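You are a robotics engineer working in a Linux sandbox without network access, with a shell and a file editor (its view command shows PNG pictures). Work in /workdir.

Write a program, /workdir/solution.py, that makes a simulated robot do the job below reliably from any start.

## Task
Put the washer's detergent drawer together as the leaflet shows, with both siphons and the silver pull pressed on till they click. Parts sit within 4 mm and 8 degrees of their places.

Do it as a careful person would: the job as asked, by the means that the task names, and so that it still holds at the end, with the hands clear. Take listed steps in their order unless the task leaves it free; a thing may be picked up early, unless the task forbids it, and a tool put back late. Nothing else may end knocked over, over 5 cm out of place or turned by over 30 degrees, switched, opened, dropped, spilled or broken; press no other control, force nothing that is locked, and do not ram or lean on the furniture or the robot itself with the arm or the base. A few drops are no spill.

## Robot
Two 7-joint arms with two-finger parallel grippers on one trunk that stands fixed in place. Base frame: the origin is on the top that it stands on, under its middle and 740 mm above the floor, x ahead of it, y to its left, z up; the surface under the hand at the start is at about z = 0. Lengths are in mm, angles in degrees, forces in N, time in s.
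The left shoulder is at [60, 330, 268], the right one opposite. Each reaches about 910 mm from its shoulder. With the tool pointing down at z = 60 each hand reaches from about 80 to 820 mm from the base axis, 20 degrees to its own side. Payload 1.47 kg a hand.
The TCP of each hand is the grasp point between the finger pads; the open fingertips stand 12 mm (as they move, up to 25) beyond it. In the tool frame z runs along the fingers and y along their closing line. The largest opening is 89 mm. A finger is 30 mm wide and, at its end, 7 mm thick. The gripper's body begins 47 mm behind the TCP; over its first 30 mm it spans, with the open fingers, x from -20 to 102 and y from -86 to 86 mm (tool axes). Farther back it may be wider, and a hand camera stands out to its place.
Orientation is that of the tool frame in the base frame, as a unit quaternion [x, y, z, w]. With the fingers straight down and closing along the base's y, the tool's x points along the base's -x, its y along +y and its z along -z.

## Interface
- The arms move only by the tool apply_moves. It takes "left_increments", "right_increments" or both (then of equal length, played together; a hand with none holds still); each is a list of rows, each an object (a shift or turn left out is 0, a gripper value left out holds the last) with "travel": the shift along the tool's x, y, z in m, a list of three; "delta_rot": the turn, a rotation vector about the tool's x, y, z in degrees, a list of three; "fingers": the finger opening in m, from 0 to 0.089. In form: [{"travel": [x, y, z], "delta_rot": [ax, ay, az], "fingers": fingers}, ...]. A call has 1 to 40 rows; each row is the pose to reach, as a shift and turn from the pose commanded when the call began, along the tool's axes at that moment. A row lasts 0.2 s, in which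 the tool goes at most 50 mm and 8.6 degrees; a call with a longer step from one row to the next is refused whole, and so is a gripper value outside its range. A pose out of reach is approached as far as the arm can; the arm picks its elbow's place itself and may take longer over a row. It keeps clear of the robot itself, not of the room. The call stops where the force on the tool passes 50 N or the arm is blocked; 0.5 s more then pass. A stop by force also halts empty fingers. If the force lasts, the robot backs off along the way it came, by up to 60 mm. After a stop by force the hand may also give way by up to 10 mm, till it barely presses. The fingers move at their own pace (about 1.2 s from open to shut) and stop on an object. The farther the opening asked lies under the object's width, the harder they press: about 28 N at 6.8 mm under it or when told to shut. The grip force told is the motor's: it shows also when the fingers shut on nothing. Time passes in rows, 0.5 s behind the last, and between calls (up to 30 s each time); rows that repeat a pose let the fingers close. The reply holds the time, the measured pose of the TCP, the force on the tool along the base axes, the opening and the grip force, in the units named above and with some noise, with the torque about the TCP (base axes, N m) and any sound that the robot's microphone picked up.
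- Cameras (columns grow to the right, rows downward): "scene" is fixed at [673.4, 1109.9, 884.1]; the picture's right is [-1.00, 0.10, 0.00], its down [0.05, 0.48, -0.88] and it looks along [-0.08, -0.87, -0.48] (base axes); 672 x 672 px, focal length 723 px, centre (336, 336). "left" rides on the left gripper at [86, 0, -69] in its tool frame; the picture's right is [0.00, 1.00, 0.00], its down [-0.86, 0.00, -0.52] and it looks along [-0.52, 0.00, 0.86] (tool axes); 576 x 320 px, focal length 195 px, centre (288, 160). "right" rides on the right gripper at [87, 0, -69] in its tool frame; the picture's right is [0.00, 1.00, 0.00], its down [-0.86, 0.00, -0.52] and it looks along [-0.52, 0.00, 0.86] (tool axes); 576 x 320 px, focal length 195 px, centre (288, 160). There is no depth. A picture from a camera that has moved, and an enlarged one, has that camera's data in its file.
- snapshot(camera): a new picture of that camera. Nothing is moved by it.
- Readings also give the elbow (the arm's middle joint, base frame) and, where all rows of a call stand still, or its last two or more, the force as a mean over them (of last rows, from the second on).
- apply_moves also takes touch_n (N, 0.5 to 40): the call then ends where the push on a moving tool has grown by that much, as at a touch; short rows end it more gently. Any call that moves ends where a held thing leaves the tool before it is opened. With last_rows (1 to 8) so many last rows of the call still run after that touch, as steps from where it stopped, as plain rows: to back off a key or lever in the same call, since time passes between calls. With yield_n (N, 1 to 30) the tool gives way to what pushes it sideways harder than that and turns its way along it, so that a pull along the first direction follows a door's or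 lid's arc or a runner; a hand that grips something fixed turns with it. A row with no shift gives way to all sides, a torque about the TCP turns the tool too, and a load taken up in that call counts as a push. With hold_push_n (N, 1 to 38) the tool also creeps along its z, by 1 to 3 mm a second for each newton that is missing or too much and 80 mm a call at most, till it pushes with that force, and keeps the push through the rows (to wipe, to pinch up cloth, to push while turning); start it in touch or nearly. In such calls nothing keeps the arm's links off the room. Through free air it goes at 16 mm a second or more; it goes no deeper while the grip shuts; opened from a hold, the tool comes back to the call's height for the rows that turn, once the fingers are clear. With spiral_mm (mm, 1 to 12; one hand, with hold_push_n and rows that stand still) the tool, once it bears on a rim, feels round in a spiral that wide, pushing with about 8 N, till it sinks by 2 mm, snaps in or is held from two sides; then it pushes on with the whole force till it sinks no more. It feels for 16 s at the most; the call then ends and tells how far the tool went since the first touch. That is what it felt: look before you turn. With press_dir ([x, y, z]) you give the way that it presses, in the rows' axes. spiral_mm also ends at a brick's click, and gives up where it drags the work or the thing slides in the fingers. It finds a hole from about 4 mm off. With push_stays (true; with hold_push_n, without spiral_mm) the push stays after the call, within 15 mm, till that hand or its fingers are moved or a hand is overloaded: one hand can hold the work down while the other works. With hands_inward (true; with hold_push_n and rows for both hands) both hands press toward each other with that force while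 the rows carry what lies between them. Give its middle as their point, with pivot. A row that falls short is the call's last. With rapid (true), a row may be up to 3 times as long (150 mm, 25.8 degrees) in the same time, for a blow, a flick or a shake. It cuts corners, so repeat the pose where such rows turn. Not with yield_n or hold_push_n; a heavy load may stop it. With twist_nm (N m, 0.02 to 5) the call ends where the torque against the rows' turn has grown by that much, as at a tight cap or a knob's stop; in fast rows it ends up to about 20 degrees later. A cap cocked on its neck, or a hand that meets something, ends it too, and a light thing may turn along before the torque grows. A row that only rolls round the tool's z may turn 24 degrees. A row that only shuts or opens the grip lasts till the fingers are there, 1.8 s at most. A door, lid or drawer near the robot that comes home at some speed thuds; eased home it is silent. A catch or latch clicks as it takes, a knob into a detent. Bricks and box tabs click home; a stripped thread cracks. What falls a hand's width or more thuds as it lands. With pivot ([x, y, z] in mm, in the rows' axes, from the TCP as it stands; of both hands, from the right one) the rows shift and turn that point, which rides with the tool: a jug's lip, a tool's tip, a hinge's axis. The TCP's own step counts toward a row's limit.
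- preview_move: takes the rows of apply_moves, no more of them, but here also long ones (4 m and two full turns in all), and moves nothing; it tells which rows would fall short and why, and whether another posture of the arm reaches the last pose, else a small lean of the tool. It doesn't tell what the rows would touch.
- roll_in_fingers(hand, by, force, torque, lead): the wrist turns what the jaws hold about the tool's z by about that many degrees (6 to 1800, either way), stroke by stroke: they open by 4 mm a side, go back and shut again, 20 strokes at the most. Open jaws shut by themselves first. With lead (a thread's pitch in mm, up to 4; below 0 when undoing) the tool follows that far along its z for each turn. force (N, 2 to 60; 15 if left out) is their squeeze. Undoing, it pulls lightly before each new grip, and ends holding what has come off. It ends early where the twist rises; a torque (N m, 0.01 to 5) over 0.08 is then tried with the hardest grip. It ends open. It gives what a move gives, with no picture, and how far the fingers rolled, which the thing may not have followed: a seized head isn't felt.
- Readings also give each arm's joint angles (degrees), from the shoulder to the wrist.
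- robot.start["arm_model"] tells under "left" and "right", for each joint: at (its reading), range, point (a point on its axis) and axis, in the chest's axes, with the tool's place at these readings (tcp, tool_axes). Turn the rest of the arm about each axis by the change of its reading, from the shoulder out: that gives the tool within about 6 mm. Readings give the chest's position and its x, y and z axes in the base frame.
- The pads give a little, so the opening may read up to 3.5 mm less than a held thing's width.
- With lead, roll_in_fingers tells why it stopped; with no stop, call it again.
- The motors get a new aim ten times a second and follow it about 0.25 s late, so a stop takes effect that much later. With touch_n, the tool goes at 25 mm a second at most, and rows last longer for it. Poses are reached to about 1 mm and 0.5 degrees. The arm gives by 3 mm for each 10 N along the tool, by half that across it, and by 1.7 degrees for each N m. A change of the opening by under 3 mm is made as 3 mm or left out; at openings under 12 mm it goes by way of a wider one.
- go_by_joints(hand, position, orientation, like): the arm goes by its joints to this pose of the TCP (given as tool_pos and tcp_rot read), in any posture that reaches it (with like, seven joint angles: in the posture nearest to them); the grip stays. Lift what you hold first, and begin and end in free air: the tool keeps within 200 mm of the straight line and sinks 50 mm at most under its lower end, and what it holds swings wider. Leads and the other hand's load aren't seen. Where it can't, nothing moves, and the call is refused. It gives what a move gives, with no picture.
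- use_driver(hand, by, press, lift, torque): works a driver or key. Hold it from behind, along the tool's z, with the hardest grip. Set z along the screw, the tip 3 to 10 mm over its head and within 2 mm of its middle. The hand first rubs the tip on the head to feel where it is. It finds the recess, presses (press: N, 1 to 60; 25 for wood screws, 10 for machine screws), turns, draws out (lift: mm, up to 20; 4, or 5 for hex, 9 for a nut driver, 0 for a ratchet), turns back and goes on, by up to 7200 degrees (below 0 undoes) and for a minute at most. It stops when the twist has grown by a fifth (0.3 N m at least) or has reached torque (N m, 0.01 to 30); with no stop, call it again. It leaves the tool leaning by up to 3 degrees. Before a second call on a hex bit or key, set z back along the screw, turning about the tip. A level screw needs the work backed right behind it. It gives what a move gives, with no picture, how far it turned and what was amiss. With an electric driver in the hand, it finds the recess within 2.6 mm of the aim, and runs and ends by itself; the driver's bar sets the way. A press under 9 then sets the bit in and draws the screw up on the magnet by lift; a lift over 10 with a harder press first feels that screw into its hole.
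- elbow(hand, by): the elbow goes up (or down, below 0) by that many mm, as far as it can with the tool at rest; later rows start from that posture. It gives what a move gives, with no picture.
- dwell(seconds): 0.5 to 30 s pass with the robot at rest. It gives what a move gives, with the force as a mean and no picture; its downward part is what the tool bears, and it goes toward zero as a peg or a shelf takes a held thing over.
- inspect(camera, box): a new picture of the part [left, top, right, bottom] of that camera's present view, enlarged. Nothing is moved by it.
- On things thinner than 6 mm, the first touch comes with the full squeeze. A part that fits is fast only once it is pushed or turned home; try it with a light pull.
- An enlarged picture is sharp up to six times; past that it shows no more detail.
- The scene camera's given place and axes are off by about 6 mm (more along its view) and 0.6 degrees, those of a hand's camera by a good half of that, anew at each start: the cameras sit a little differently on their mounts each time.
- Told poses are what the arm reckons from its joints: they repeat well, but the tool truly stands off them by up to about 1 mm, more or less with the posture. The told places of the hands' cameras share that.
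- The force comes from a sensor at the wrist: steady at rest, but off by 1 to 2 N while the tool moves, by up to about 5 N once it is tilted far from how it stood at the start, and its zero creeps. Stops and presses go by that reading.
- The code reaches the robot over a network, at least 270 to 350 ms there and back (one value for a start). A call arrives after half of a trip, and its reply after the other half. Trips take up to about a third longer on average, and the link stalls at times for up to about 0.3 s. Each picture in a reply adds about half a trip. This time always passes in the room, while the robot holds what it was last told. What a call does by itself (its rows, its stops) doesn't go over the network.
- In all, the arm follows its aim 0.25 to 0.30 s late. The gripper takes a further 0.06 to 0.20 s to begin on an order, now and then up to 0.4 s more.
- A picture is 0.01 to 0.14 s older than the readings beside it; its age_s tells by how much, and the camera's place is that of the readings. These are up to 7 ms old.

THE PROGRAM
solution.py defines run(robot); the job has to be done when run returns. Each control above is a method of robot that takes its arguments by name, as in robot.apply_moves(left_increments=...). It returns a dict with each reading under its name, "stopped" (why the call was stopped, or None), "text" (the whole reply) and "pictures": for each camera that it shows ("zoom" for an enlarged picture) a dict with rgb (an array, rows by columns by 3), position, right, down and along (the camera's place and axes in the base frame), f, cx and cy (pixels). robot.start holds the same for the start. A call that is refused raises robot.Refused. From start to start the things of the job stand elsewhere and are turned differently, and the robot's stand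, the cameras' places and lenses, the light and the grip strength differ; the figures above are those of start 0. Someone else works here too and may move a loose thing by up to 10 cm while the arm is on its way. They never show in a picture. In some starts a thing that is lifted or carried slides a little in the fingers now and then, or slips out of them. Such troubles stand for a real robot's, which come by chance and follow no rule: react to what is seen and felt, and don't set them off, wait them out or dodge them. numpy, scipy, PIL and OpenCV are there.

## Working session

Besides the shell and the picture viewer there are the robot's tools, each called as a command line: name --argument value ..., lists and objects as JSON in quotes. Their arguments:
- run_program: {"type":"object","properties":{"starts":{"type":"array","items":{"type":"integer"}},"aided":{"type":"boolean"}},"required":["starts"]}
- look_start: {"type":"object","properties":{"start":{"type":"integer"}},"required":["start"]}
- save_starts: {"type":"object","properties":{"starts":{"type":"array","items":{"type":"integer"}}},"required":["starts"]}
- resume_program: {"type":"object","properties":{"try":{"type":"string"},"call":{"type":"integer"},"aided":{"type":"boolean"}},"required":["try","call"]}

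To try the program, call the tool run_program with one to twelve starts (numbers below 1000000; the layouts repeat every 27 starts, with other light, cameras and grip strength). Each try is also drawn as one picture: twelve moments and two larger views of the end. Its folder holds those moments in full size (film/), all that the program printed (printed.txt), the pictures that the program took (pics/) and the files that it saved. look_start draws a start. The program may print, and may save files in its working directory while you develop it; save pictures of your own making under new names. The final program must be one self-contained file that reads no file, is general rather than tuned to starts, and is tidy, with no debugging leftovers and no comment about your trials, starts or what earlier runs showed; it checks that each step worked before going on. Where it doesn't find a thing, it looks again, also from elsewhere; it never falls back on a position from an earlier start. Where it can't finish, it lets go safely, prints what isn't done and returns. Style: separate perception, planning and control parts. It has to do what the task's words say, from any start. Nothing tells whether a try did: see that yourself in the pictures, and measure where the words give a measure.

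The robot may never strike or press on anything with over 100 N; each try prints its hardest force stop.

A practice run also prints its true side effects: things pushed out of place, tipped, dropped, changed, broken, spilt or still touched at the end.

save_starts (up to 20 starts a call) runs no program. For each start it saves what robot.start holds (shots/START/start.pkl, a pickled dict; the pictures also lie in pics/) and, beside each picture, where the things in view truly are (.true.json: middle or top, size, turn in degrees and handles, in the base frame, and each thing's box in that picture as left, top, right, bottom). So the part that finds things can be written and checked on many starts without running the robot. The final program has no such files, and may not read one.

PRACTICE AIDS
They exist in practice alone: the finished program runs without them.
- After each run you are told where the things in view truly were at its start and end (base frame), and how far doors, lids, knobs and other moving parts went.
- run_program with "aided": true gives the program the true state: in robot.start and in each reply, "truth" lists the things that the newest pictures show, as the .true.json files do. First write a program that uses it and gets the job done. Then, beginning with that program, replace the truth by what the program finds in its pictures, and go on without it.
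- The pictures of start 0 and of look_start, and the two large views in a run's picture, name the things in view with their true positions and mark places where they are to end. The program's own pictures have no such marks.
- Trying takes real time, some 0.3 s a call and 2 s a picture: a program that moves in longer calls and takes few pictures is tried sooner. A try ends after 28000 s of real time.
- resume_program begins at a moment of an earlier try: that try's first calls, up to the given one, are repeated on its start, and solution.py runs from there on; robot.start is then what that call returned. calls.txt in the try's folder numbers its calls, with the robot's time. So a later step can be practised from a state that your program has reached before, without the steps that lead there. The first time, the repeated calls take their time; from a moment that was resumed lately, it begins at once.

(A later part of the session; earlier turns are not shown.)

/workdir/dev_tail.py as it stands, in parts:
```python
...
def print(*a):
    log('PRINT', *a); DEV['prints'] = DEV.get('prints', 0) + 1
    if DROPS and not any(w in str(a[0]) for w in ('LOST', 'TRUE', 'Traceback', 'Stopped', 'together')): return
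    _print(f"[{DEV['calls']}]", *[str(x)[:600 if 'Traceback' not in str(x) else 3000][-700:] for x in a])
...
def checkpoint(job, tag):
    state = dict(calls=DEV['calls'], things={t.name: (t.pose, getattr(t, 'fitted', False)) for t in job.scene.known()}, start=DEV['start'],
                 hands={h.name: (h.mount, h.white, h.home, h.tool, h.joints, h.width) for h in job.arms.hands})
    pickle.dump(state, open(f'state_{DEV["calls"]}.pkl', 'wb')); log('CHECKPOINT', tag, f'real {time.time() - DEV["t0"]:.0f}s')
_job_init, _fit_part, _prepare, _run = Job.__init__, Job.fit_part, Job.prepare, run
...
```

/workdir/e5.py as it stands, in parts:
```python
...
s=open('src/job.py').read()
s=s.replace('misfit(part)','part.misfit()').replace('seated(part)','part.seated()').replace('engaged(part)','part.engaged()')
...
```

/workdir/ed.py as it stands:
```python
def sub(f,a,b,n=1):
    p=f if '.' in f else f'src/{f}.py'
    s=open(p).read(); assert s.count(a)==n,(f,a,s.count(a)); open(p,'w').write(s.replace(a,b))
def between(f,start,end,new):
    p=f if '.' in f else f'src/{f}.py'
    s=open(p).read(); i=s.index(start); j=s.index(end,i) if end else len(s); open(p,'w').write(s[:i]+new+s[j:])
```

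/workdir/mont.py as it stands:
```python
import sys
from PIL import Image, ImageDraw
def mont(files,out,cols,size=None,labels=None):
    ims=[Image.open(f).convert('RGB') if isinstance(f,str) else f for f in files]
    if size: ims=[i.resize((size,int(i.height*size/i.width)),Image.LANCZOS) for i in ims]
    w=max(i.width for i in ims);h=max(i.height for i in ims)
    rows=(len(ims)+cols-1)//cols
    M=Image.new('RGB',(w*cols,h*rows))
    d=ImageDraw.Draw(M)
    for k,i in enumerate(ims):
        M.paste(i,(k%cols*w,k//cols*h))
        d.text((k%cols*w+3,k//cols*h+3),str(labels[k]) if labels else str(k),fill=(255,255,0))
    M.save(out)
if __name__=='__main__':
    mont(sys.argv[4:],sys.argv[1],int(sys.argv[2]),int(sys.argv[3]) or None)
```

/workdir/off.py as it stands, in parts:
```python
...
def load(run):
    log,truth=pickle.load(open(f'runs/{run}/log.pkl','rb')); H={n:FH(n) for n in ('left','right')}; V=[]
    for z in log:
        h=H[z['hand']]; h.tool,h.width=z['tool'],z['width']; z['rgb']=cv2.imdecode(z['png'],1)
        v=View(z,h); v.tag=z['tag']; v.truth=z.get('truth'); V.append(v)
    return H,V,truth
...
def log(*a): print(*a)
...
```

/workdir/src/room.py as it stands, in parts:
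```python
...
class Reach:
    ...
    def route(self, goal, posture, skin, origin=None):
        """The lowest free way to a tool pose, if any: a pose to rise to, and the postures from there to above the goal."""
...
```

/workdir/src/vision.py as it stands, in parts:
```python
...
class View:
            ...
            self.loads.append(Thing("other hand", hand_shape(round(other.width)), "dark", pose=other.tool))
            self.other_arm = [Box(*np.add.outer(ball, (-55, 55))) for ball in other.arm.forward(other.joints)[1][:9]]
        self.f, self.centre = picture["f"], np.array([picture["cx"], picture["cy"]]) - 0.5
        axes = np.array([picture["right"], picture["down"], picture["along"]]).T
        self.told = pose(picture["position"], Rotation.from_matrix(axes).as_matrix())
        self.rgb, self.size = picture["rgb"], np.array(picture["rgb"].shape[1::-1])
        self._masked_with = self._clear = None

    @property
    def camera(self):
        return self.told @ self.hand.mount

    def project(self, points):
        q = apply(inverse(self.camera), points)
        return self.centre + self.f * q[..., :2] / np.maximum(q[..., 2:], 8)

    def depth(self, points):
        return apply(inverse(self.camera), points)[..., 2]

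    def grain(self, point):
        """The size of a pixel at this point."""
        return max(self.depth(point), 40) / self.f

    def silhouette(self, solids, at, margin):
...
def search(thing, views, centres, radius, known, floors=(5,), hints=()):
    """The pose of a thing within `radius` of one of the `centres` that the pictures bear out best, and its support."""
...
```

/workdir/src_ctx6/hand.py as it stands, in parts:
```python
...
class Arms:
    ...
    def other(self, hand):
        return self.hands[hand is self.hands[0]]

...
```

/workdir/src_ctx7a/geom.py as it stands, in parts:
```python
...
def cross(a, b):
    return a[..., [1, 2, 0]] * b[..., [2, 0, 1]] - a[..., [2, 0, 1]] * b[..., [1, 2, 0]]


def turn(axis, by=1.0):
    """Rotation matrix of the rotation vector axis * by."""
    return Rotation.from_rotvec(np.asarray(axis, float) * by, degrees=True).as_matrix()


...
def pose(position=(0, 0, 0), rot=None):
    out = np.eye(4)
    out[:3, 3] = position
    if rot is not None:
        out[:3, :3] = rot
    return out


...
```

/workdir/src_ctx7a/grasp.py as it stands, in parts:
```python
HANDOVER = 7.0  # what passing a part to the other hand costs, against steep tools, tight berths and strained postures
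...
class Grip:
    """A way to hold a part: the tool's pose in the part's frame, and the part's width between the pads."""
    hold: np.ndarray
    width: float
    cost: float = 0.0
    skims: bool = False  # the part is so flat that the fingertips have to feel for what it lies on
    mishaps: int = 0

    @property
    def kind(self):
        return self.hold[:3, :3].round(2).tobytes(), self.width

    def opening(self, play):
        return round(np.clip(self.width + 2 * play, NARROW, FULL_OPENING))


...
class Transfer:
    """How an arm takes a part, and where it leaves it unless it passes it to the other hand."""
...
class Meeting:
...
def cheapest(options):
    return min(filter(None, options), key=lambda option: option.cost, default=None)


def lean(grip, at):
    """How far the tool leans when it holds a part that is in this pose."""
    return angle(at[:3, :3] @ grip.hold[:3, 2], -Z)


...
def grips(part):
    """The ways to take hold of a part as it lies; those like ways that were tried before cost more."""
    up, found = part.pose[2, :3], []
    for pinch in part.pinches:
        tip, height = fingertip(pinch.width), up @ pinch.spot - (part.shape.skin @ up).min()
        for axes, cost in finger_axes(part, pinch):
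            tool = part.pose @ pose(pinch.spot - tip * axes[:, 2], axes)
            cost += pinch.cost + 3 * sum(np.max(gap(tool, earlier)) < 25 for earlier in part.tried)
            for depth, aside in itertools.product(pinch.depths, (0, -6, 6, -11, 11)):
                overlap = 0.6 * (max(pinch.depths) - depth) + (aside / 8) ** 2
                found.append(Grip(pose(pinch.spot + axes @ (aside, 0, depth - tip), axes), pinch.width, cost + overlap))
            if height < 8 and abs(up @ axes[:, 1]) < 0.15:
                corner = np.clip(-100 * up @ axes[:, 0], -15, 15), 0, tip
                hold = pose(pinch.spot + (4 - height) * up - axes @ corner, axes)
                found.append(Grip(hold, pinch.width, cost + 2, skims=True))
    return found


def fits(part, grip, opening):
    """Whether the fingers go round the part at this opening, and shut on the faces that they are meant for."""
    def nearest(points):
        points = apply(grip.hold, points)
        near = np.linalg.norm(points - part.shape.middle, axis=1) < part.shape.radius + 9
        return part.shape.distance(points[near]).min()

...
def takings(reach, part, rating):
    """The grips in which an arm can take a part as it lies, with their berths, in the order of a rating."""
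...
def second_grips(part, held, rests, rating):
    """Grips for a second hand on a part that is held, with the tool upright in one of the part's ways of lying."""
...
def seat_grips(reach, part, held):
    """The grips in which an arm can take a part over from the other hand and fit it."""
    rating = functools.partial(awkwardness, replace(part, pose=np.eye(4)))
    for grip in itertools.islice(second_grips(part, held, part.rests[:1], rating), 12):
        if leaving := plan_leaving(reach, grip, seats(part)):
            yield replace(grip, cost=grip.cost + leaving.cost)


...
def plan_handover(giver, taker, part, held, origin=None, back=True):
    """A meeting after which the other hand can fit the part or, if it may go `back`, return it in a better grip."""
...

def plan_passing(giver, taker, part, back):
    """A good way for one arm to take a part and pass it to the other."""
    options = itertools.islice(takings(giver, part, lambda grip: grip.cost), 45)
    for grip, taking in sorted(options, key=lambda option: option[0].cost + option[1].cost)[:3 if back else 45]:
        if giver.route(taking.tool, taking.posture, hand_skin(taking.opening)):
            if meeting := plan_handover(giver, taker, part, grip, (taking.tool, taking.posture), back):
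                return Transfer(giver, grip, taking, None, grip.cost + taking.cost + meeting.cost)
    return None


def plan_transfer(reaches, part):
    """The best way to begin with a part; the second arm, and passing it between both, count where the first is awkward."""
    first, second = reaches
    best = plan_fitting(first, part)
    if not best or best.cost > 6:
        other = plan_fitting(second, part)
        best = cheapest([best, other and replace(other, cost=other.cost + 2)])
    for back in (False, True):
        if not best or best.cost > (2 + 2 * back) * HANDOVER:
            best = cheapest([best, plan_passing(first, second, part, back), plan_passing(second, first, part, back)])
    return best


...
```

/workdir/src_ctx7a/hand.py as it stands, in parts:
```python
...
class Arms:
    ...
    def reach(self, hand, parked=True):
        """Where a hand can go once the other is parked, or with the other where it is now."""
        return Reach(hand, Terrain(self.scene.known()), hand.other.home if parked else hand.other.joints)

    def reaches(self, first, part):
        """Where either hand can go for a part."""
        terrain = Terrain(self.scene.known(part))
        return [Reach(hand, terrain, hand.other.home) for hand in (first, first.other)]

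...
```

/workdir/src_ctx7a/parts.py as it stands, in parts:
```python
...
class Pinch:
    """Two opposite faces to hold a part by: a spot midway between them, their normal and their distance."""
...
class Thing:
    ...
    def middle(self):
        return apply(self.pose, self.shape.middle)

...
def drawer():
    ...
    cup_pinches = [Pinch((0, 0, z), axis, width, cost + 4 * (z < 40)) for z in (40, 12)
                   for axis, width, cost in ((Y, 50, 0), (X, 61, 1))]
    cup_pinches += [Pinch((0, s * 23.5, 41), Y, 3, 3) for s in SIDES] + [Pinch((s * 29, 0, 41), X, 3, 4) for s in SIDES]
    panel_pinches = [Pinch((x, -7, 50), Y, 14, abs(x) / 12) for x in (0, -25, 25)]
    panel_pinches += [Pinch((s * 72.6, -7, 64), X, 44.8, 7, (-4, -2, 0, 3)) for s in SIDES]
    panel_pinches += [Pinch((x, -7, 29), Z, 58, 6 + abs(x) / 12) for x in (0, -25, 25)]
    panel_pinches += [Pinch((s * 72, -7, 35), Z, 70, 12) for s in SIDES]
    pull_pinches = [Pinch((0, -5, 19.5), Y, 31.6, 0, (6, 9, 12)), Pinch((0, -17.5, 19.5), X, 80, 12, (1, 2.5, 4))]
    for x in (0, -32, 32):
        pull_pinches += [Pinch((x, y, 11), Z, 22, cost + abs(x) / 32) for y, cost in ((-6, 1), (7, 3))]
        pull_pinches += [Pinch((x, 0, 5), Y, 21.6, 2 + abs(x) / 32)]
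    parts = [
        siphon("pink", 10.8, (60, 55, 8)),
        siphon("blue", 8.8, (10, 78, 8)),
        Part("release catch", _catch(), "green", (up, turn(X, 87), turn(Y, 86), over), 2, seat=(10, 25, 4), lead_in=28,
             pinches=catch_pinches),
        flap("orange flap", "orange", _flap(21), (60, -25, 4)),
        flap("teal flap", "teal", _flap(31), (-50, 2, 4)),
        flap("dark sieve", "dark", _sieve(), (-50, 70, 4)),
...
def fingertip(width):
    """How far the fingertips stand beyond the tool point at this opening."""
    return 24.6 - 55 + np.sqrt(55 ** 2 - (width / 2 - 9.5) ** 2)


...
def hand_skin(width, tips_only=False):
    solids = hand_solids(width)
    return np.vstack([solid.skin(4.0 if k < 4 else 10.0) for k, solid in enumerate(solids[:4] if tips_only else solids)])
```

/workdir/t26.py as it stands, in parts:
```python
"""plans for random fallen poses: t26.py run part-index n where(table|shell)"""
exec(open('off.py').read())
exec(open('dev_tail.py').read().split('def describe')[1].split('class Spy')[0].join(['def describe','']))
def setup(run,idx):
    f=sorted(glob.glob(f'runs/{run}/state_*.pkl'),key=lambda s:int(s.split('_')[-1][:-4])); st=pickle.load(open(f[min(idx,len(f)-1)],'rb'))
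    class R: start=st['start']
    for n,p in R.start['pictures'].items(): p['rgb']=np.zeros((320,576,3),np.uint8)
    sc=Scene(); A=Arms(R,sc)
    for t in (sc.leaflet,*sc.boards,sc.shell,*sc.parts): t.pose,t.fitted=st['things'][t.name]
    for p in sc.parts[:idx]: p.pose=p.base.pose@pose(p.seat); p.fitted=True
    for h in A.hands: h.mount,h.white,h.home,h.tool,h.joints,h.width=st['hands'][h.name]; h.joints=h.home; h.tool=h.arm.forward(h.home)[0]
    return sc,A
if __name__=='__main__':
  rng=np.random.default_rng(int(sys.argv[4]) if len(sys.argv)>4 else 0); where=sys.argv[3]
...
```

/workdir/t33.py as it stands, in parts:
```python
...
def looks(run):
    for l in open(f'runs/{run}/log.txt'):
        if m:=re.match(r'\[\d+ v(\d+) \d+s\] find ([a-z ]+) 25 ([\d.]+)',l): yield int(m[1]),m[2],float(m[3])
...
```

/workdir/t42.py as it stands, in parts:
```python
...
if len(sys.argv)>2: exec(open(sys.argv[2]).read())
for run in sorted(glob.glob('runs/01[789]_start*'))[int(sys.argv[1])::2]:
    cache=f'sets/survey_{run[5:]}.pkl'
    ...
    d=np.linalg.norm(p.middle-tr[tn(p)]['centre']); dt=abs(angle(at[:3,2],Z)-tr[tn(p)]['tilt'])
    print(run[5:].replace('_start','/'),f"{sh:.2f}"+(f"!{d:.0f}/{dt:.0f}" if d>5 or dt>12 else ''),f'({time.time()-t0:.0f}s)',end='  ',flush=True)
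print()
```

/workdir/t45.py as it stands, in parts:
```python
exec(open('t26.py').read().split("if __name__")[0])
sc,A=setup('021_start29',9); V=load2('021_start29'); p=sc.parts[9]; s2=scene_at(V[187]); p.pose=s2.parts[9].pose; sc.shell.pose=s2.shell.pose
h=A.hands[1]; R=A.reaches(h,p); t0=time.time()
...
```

```bash
cd /workdir && cat > t46.py <<'E'
exec(open('t26.py').read().split("if __name__")[0])
sc,A=setup('021_start29',9); p=sc.parts[9]
# giver from the lip side (+y direction), closing along z
for side in (1,-1):
 for flip in (1,-1):
  for x in (0,32,38,43):
    for tipy in ((-2,-5) if side==1 else (2,5)):
      for roll in (0,15,30):
        closing=flip*Z; ahead=turn(Z,roll*side)@(side*Y); axes=np.c_[cross(closing,ahead),closing,ahead]
        g=Grip(pose(np.array([x,tipy,11])-fingertip(22)*ahead,axes),22)
        opts=list(itertools.islice(second_grips(p,g,p.rests[:1],functools.partial(awkwardness,replace(p,pose=np.eye(4)))),3))
        print(side,flip,x,tipy,roll,fits(p,g,38),[(o.width,round(o.cost,1),o.hold[:3,3].round().tolist(),round(lean(o,np.eye(4)))) for o in opts[:2]],flush=True)
E
OMP_NUM_THREADS=1 timeout 500 python t46.py | sed 's/np.float64//g' | awk '$2==1' | cut -c1-150
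```

```text
1 1 0 -2 0 True [(80, (13.9), [0.0, -28.0, 31.0], 0)]
1 1 0 -2 15 True []
1 1 0 -2 30 True []
1 1 0 -5 0 True [(80, (13.9), [0.0, -28.0, 31.0], 0)]
1 1 0 -5 15 True [(80, (13.9), [0.0, -28.0, 31.0], 0)]
1 1 0 -5 30 True []
1 1 32 -2 0 True [(31.6, (1.7), [-9.0, -5.0, 30.0], 15), (31.6, (2.2), [-13.0, -5.0, 30.0], 8)]
1 1 32 -2 15 True [(31.6, (0.0), [0.0, -5.0, 32.0], 0), (31.6, (0.0), [0.0, -5.0, 32.0], 0)]
1 1 32 -2 30 True [(31.6, (0.0), [0.0, -5.0, 32.0], 0), (31.6, (0.0), [0.0, -5.0, 32.0], 0)]
1 1 32 -5 0 True [(31.6, (1.7), [-9.0, -5.0, 30.0], 15), (31.6, (2.2), [-13.0, -5.0, 30.0], 8)]
1 1 32 -5 15 True [(31.6, (0.0), [0.0, -5.0, 32.0], 0), (31.6, (0.0), [0.0, -5.0, 32.0], 0)]
1 1 32 -5 30 True [(31.6, (0.0), [0.0, -5.0, 32.0], 0), (31.6, (0.0), [0.0, -5.0, 32.0], 0)]
1 1 38 -2 0 True [(31.6, (0.9), [-8.0, -5.0, 31.0], 8), (31.6, (0.9), [-8.0, -5.0, 31.0], 8)]
1 1 38 -2 15 True [(31.6, (0.0), [0.0, -5.0, 32.0], 0), (31.6, (0.0), [0.0, -5.0, 32.0], 0)]
1 1 38 -2 30 True [(31.6, (0.0), [0.0, -5.0, 32.0], 0), (31.6, (0.0), [0.0, -5.0, 32.0], 0)]
1 1 38 -5 0 True [(31.6, (0.9), [-8.0, -5.0, 31.0], 8), (31.6, (0.9), [-8.0, -5.0, 31.0], 8)]
1 1 38 -5 15 True [(31.6, (0.0), [0.0, -5.0, 32.0], 0), (31.6, (0.0), [0.0, -5.0, 32.0], 0)]
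1 1 38 -5 30 True [(31.6, (0.0), [0.0, -5.0, 32.0], 0), (31.6, (0.0), [0.0, -5.0, 32.0], 0)]
1 1 43 -2 0 True [(31.6, (0.3), [-2.0, -5.0, 32.0], 8), (31.6, (0.3), [-2.0, -5.0, 32.0], 8)]
1 1 43 -2 15 True [(31.6, (0.0), [0.0, -5.0, 32.0], 0), (31.6, (0.0), [0.0, -5.0, 32.0], 0)]
1 1 43 -2 30 True [(31.6, (0.0), [0.0, -5.0, 32.0], 0), (31.6, (0.0), [0.0, -5.0, 32.0], 0)]
1 1 43 -5 0 True [(31.6, (0.3), [-2.0, -5.0, 32.0], 8), (31.6, (0.3), [-2.0, -5.0, 32.0], 8)]
1 1 43 -5 15 True [(31.6, (0.0), [0.0, -5.0, 32.0], 0), (31.6, (0.0), [0.0, -5.0, 32.0], 0)]
1 1 43 -5 30 True [(31.6, (0.0), [0.0, -5.0, 32.0], 0), (31.6, (0.0), [0.0, -5.0, 32.0], 0)]
-1 1 0 2 0 True [(80, (13.9), [0.0, -28.0, 31.0], 0), (80, (13.9), [0.0, -28.0, 31.0], 0)]
-1 1 0 2 15 True [(80, (13.9), [0.0, -28.0, 31.0], 0), (80, (13.9), [0.0, -28.0, 31.0], 0)]
-1 1 0 2 30 True [(80, (13.9), [0.0, -28.0, 31.0], 0), (80, (13.9), [0.0, -28.0, 31.0], 0)]
-1 1 0 5 0 True [(80, (13.9), [0.0, -28.0, 31.0], 0), (80, (13.9), [0.0, -28.0, 31.0], 0)]
-1 1 0 5 15 True [(80, (13.9), [0.0, -28.0, 31.0], 0), (80, (13.9), [0.0, -28.0, 31.0], 0)]
-1 1 0 5 30 True [(80, (13.9), [0.0, -28.0, 31.0], 0), (80, (13.9), [0.0, -28.0, 31.0], 0)]
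-1 1 32 2 0 True [(31.6, (0.6), [-6.0, -5.0, 32.0], 0), (31.6, (0.6), [-6.0, -5.0, 32.0], 0)]
-1 1 32 2 15 True [(31.6, (0.6), [-6.0, -5.0, 32.0], 0), (31.6, (0.6), [-6.0, -5.0, 32.0], 0)]
-1 1 32 2 30 True [(31.6, (0.0), [0.0, -5.0, 32.0], 0), (31.6, (0.0), [0.0, -5.0, 32.0], 0)]
-1 1 32 5 0 True [(31.6, (0.6), [-6.0, -5.0, 32.0], 0), (31.6, (0.6), [-6.0, -5.0, 32.0], 0)]
-1 1 32 5 15 True [(31.6, (0.6), [-6.0, -5.0, 32.0], 0), (31.6, (0.6), [-6.0, -5.0, 32.0], 0)]
-1 1 32 5 30 True [(31.6, (0.0), [0.0, -5.0, 32.0], 0), (31.6, (0.0), [0.0, -5.0, 32.0], 0)]
-1 1 38 2 0 True [(31.6, (0.0), [0.0, -5.0, 32.0], 0), (31.6, (0.0), [0.0, -5.0, 32.0], 0)]
-1 1 38 2 15 True [(31.6, (0.0), [0.0, -5.0, 32.0], 0), (31.6, (0.0), [0.0, -5.0, 32.0], 0)]
-1 1 38 2 30 True [(31.6, (0.0), [0.0, -5.0, 32.0], 0), (31.6, (0.0), [0.0, -5.0, 32.0], 0)]
-1 1 38 5 0 True [(31.6, (0.0), [0.0, -5.0, 32.0], 0), (31.6, (0.0), [0.0, -5.0, 32.0], 0)]
-1 1 38 5 15 True [(31.6, (0.0), [0.0, -5.0, 32.0], 0), (31.6, (0.0), [0.0, -5.0, 32.0], 0)]
-1 1 38 5 30 True [(31.6, (0.0), [0.0, -5.0, 32.0], 0), (31.6, (0.0), [0.0, -5.0, 32.0], 0)]
-1 1 43 2 0 True [(31.6, (0.0), [0.0, -5.0, 32.0], 0), (31.6, (0.0), [0.0, -5.0, 32.0], 0)]
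-1 1 43 2 15 True [(31.6, (0.0), [0.0, -5.0, 32.0], 0), (31.6, (0.0), [0.0, -5.0, 32.0], 0)]
-1 1 43 2 30 True [(31.6, (0.0), [0.0, -5.0, 32.0], 0), (31.6, (0.0), [0.0, -5.0, 32.0], 0)]
-1 1 43 5 0 True [(31.6, (0.0), [0.0, -5.0, 32.0], 0), (31.6, (0.0), [0.0, -5.0, 32.0], 0)]
-1 1 43 5 15 True [(31.6, (0.0), [0.0, -5.0, 32.0], 0), (31.6, (0.0), [0.0, -5.0, 32.0], 0)]
-1 1 43 5 30 True [(31.6, (0.0), [0.0, -5.0, 32.0], 0), (31.6, (0.0), [0.0, -5.0, 32.0], 0)]
```

```bash
cd /workdir && cat > /tmp/e.py <<'E'
exec(open('ed.py').read())
sub('grasp','''    """A way to hold a part: the tool's pose in the part's frame, and the part's width between the pads."""
    hold: np.ndarray
    width: float
''','''    """A way to hold a part: the tool's pose in the part's frame, and the faces between the pads."""
    hold: np.ndarray
    pinch: Pinch
''')
sub('grasp','''    @property
    def kind(self):
        return self.hold[:3, :3].round(2).tobytes(), self.width
''','''    @property
    def width(self):
        return self.pinch.width

    @property
    def kind(self):
        return self.hold[:3, :3].round(2).tobytes(), self.pinch
''')
sub('grasp','axes), pinch.width, cost + overlap))','axes), pinch, cost + overlap))')
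sub('grasp','Grip(hold, pinch.width, cost + 2','Grip(hold, pinch, cost + 2')
between('grasp','def plan_passing','def plan_transfer','''def plan_passing(giver, taker, part, back):
    """A good way for one arm to take a part and pass it to the other."""
    options, found = itertools.islice(takings(giver, part, lambda grip: grip.cost), 60), []
    for grip, taking in sorted(options, key=lambda option: option[0].cost + option[1].cost)[:3 if back else None]:
        if found and (back or grip.cost + taking.cost + HANDOVER + 6 > cheapest(found).cost or len(found) > 12):
            break
        if giver.route(taking.tool, taking.posture, hand_skin(taking.opening)):
            if meeting := plan_handover(giver, taker, part, grip, (taking.tool, taking.posture), back):
                found.append(Transfer(giver, grip, taking, None, grip.cost + taking.cost + meeting.cost))
    return cheapest(found)


''')
sub('parts','''    for x in (0, -32, 32):
        pull_pinches += [Pinch((x, y, 11), Z, 22, cost + abs(x) / 32) for y, cost in ((-6, 1), (7, 3))]
        pull_pinches += [Pinch((x, 0, 5), Y, 21.6, 2 + abs(x) / 32)]''','''    for x in (0, -36, 36):
        pull_pinches += [Pinch((x, y, 11), Z, 22, cost + abs(x) / 100) for y, cost in ((-6, 1), (7, 3))]
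        pull_pinches += [Pinch((x, 0, 5), Y, 21.6, 2 + abs(x) / 100)]''')
E
python /tmp/e.py; cat > t47.py <<'E'
"""planning regression over the layouts: t47.py srcdir half [idxs]"""
import sys
exec(open('t26.py').read().split("if __name__")[0].replace("open('off.py').read()","open('off.py').read().replace('src/',sys.argv[1]+'/')"))
runs={}
for r in sorted(glob.glob('runs/01[789]_start*')+glob.glob('runs/02[1-9]_start*')):
    if len(glob.glob(r+'/state_*'))>=1: runs[int(r.split('start')[1])%27]=r[5:]
for lay in sorted(runs)[int(sys.argv[2])::2]:
    out=[]
    for idx in map(int,sys.argv[3].split(',')) if len(sys.argv)>3 else range(10):
        run=runs[lay]; f=sorted(glob.glob(f'runs/{run}/state_*.pkl'),key=lambda s:int(s.split('_')[-1][:-4]))
        sc,A=setup(run,idx); p=sc.parts[idx]
        # pose as closely examined
        if 'L' not in globals() or L[0]!=run: L=(run,[(z['call'],z['poses']) for z in pickle.load(open(f'runs/{run}/log.pkl','rb'))[0]],open(f'runs/{run}/log.txt').read())
        import re
        m=re.search(r'CHECKPOINT '+p.name+r'.*?v(\d+) \d+s\] (plan|DRAG)',L[2],re.S)
        if m: p.pose=L[1][int(m[1])][1].get(p.name,p.pose)
        t0=time.time(); tr=plan_transfer(A.reaches(A.nearest(p.middle),p),p)
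        out.append((f"{tr.reach.hand.name[0]}{'' if tr.leaving else 'P'}{tr.cost:.0f}" if tr else 'NONE')+(f'({time.time()-t0:.0f}s)' if time.time()-t0>10 else ''))
    print(f'{lay:2}',*(f'{o:9}' for o in out),flush=True)
E
export OMP_NUM_THREADS=1 OPENBLAS_NUM_THREADS=1; (python t47.py src 0 > o1.txt 2>&1 &) ; timeout 570 python t47.py src 1 > o2.txt 2>&1; sleep 5; cat o1.txt o2.txt | sort -n
```

```text
 0 l12       lP16(29s) l3        l3        r3        r5        l6        l3        r3        r5       
 2 l11       l13       NONE(67s) l3        r3        r3        l7        l3        r6        rP15(12s)
 4 l12       NONE(38s) l3        l3        r4        r3        l3        l4        l9        l11      
 5 l13       l14       l3        l3        r3        r3        l3        l3        r3        r4       
 6 l12       l13       l6        l4        r3        r3        r7        l6        r3        rP20(69s)
 7 lP14      lP14(46s) l3        l3        r3        r3        l3        l3        r4        r6       
 8 l14       lP14(39s) NONE(67s) l3        r3        r3        l10       l4        r3        r4       
 9 lP13      l12       NONE(65s) l3        r4        r4        l5        l3        r6        r7       
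10 lP15(42s) l13       NONE(65s) l3        r5        r3        l6        l3        l6        l12      
11 l13       lP13      l3        l3        r3        r3        l3        l4        r3        r5       
12 l12       l13       l4        l3        r3        r3        l5        l3        r6        r6       
13 l13       l12       lP17      l3        r4        r3        l3        l3        r5        r6       
14 l13       l10       l4        l3        r3        r3        l6        l3        r6        r7       
16 l10       l11       l20(56s)  l3        r4        r8        l3        l3        r3        r4       
19 lP15      lP14(28s) l3        l3        r3        r3        l3        l4        l6        rP16(29s)
24 l10       l13       l3        l3        r3        r4        l3        l4        r4        NONE(15s)
```

```bash
cd /workdir && pkill -f t47.py; cat > t48.py <<'E'
"""t48.py run:idx : passing options"""
import sys,re
exec(open('t26.py').read().split("if __name__")[0])
def case(a):
    run,idx=a.split(':'); idx=int(idx); sc,A=setup(run,idx); p=sc.parts[idx]
    cache=f'sets/poses_{run}.pkl'
    if not os.path.exists(cache): pickle.dump([z['poses'] for z in pickle.load(open(f'runs/{run}/log.pkl','rb'))[0]],open(cache,'wb'))
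    m=re.search(r'CHECKPOINT '+p.name+r'.*?v(\d+) \d+s\] (plan|DRAG)',open(f'runs/{run}/log.txt').read(),re.S)
    if m: p.pose=pickle.load(open(cache,'rb'))[int(m[1])].get(p.name,p.pose)
    return sc,A,p
if __name__=='__main__':
  for a in sys.argv[1:]:
    sc,A,p=case(a); R=A.reaches(A.nearest(p.middle),p); print(a,p.name,p.middle.round(),p.pose[2,:3].round(2))
    t0=time.time(); opts=list(itertools.islice(takings(R[0],p,lambda g:g.cost),400)); print(len(opts),time.time()-t0)
    seen=collections.Counter()
    for k,(g,t) in sorted(enumerate(opts),key=lambda o:o[1][0].cost+o[1][1].cost):
        seen[g.pinch]+=1
        if seen[g.pinch]>2: continue
        t0=time.time(); sg=list(itertools.islice(seat_grips(R[1],p,g),4))
        print(k,g.pinch.spot,g.width,f'{g.cost:.1f} {t.cost:.1f}',g.hold[:3,2].round(2),[(s.width,round(float(s.cost),1)) for s in sg],f'{time.time()-t0:.1f}s')
E
OMP_NUM_THREADS=1 timeout 500 python t48.py 021_start29:2 019_start4:1
```

```text
021_start29:2 release catch [699. 355.   7.] [-0.01  1.    0.07]
247 2.767627716064453
1 (0, 0, 42) 26 1.6 1.9 [ 0. -1. -0.] [] 0.9s
0 (0, 0, 42) 26 1.6 2.0 [ 0.   -0.99 -0.13] [] 0.9s
11 (0, 4, 42) 26 3.0 1.6 [ 0. -1. -0.] [] 0.9s
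14 (0, 4, 42) 26 3.1 1.5 [ 0.   -0.99  0.13] [] 0.9s
53 (0, -4, 42) 26 5.1 1.5 [ 0.   -0.99  0.13] [] 0.9s
50 (0, -4, 42) 26 5.0 2.0 [ 0. -1. -0.] [] 0.9s
72 (0, 0, 20) 21.2 6.2 1.5 [ 0. -1. -0.] [(16, 4.1), (16, 4.1), (16, 4.9), (16, 5.0)] 0.4s
79 (0, 0, 20) 21.2 6.8 1.5 [ 0. -1. -0.] [(16, 1.7), (16, 1.7), (16, 2.0), (16, 2.0)] 0.2s
80 (0, 0, 8) 21.2 6.8 1.5 [ 0. -1. -0.] [(16, 1.7), (16, 1.7), (16, 2.0), (16, 2.0)] 0.2s
82 (0, 0, 8) 21.2 7.0 1.5 [ 0. -1. -0.] [(16, 1.7), (16, 1.7), (16, 2.0), (16, 2.0)] 0.2s
121 (-6, 0, 24) 48 9.5 2.1 [-0.13 -0.99  0.  ] [(16, 6.2), (16, 6.3), (16, 7.2), (16, 7.3)] 0.5s
131 (-6, 0, 24) 48 9.6 2.2 [-0.26 -0.97  0.  ] [(16, 9.5), (16, 9.4)] 0.9s
119 (0, 0, 24) 48 9.5 2.9 [-0.13 -0.99  0.  ] [] 0.9s
123 (6, 0, 24) 48 9.5 3.0 [-0.13 -0.99  0.  ] [] 0.9s
133 (6, 0, 24) 48 9.6 2.9 [-0.26 -0.97  0.  ] [] 0.9s
129 (0, 0, 24) 48 9.6 3.0 [-0.26 -0.97  0.  ] [] 0.9s
019_start4:1 blue siphon [697. 485.   9.] [0.01 1.   0.04]
17 2.1304850578308105
0 (0, 0, 24) 48 7.5 4.0 [ 0.13 -0.99  0.  ] [] 1.2s
1 (0, 0, 24) 48 8.0 4.4 [ 0.13 -0.99  0.  ] [] 1.2s
```

```bash
cd /workdir && grep -E "plan|CHECKPOINT|DROP|LOST|PRINT" runs/019_start4/log.txt | sed -n 1,16p | cut -c1-200; python - <<'E'
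import json,glob
for f in glob.glob('/workdir/shots/4/pics/*scene*.true.json')[:1]:
    d=json.load(open(f)); 
    for t in (d if isinstance(d,list) else d['things']): print(t.get('name'),t.get('centre') or t.get('middle'),t.get('yaw'),t.get('tilt'))
E
```

```text
[63 v26 169s] CHECKPOINT pink siphon real 406s
[72 v31 182s] plan left to seat cost 12.1 grip 1.2 w25 pick tilt 28 camup False open 41 c1.5 | place tilt 60 open 35 drop 12 c5.5
[90 v35 223s] DROP pink siphon over [ 60.03 56.2 153.97]
[90 v35 223s] PRINT The pink siphon: dev drop.
[124 v48 277s] CHECKPOINT blue siphon real 581s
[144 v58 316s] plan left to [531. 475. 17.] cost 29.4 grip 0.6 w21 pick tilt 5 camup False open 37 c2.8 | place tilt 5 open 37 drop 0 c3.7
[157 v60 354s] DROP blue siphon swing [327.02 -96.05 121.53]
[157 v60 354s] PRINT The blue siphon: dev drop.
[167 v65 365s] plan left to seat cost 14.2 grip 2.7 w21 pick tilt 21 camup False open 37 c2.3 | place tilt 68 open 37 drop 4 c4.1
[205 v74 439s] CHECKPOINT release catch real 840s
[224 v84 473s] plan left to seat cost 2.7 grip 0.0 w16 pick tilt 0 camup False open 32 c1.3 | place tilt 0 open 32 drop 0 c1.4
[239 v86 503s] DROP release catch swing [ 26.16 13.81 132.15]
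[239 v86 503s] PRINT The release catch: dev drop.
[270 v102 545s] PRINT The release catch: it can't be taken hold of.
[288 v112 596s] PRINT The release catch: it can't be taken hold of.
[306 v122 650s] PRINT The release catch: it can't be taken hold of.
detergent drawer shell [561.0, 140.0, 20.0] 101.0 0
teal flap [605.0, -70.0, 35.0] 90.0 0
dark sieve [605.0, -170.0, 35.0] 90.0 0
orange flap [615.0, 345.0, 35.0] 90.0 0
gel cup [445.0, 345.0, 32.0] 90.0 0
slotted cover [530.0, 350.0, 19.0] -96.0 0
release catch [583.0, 409.0, 32.0] 90.0 0
drawer front panel [451.0, -179.0, 43.0] 75.0 0
blue siphon [698.0, 484.0, 10.0] -159.0 87
pink siphon [512.0, 427.0, 20.0] 169.0 87
silver drawer pull [534.0, -193.0, 19.0] 111.0 0
detergent drawer leaflet [218.0, 50.0, 133.0] 98.0 0
panel board [530.0, -120.0, 11.0] 90.0 0
insert board [530.0, 395.0, 11.0] 90.0 0
```

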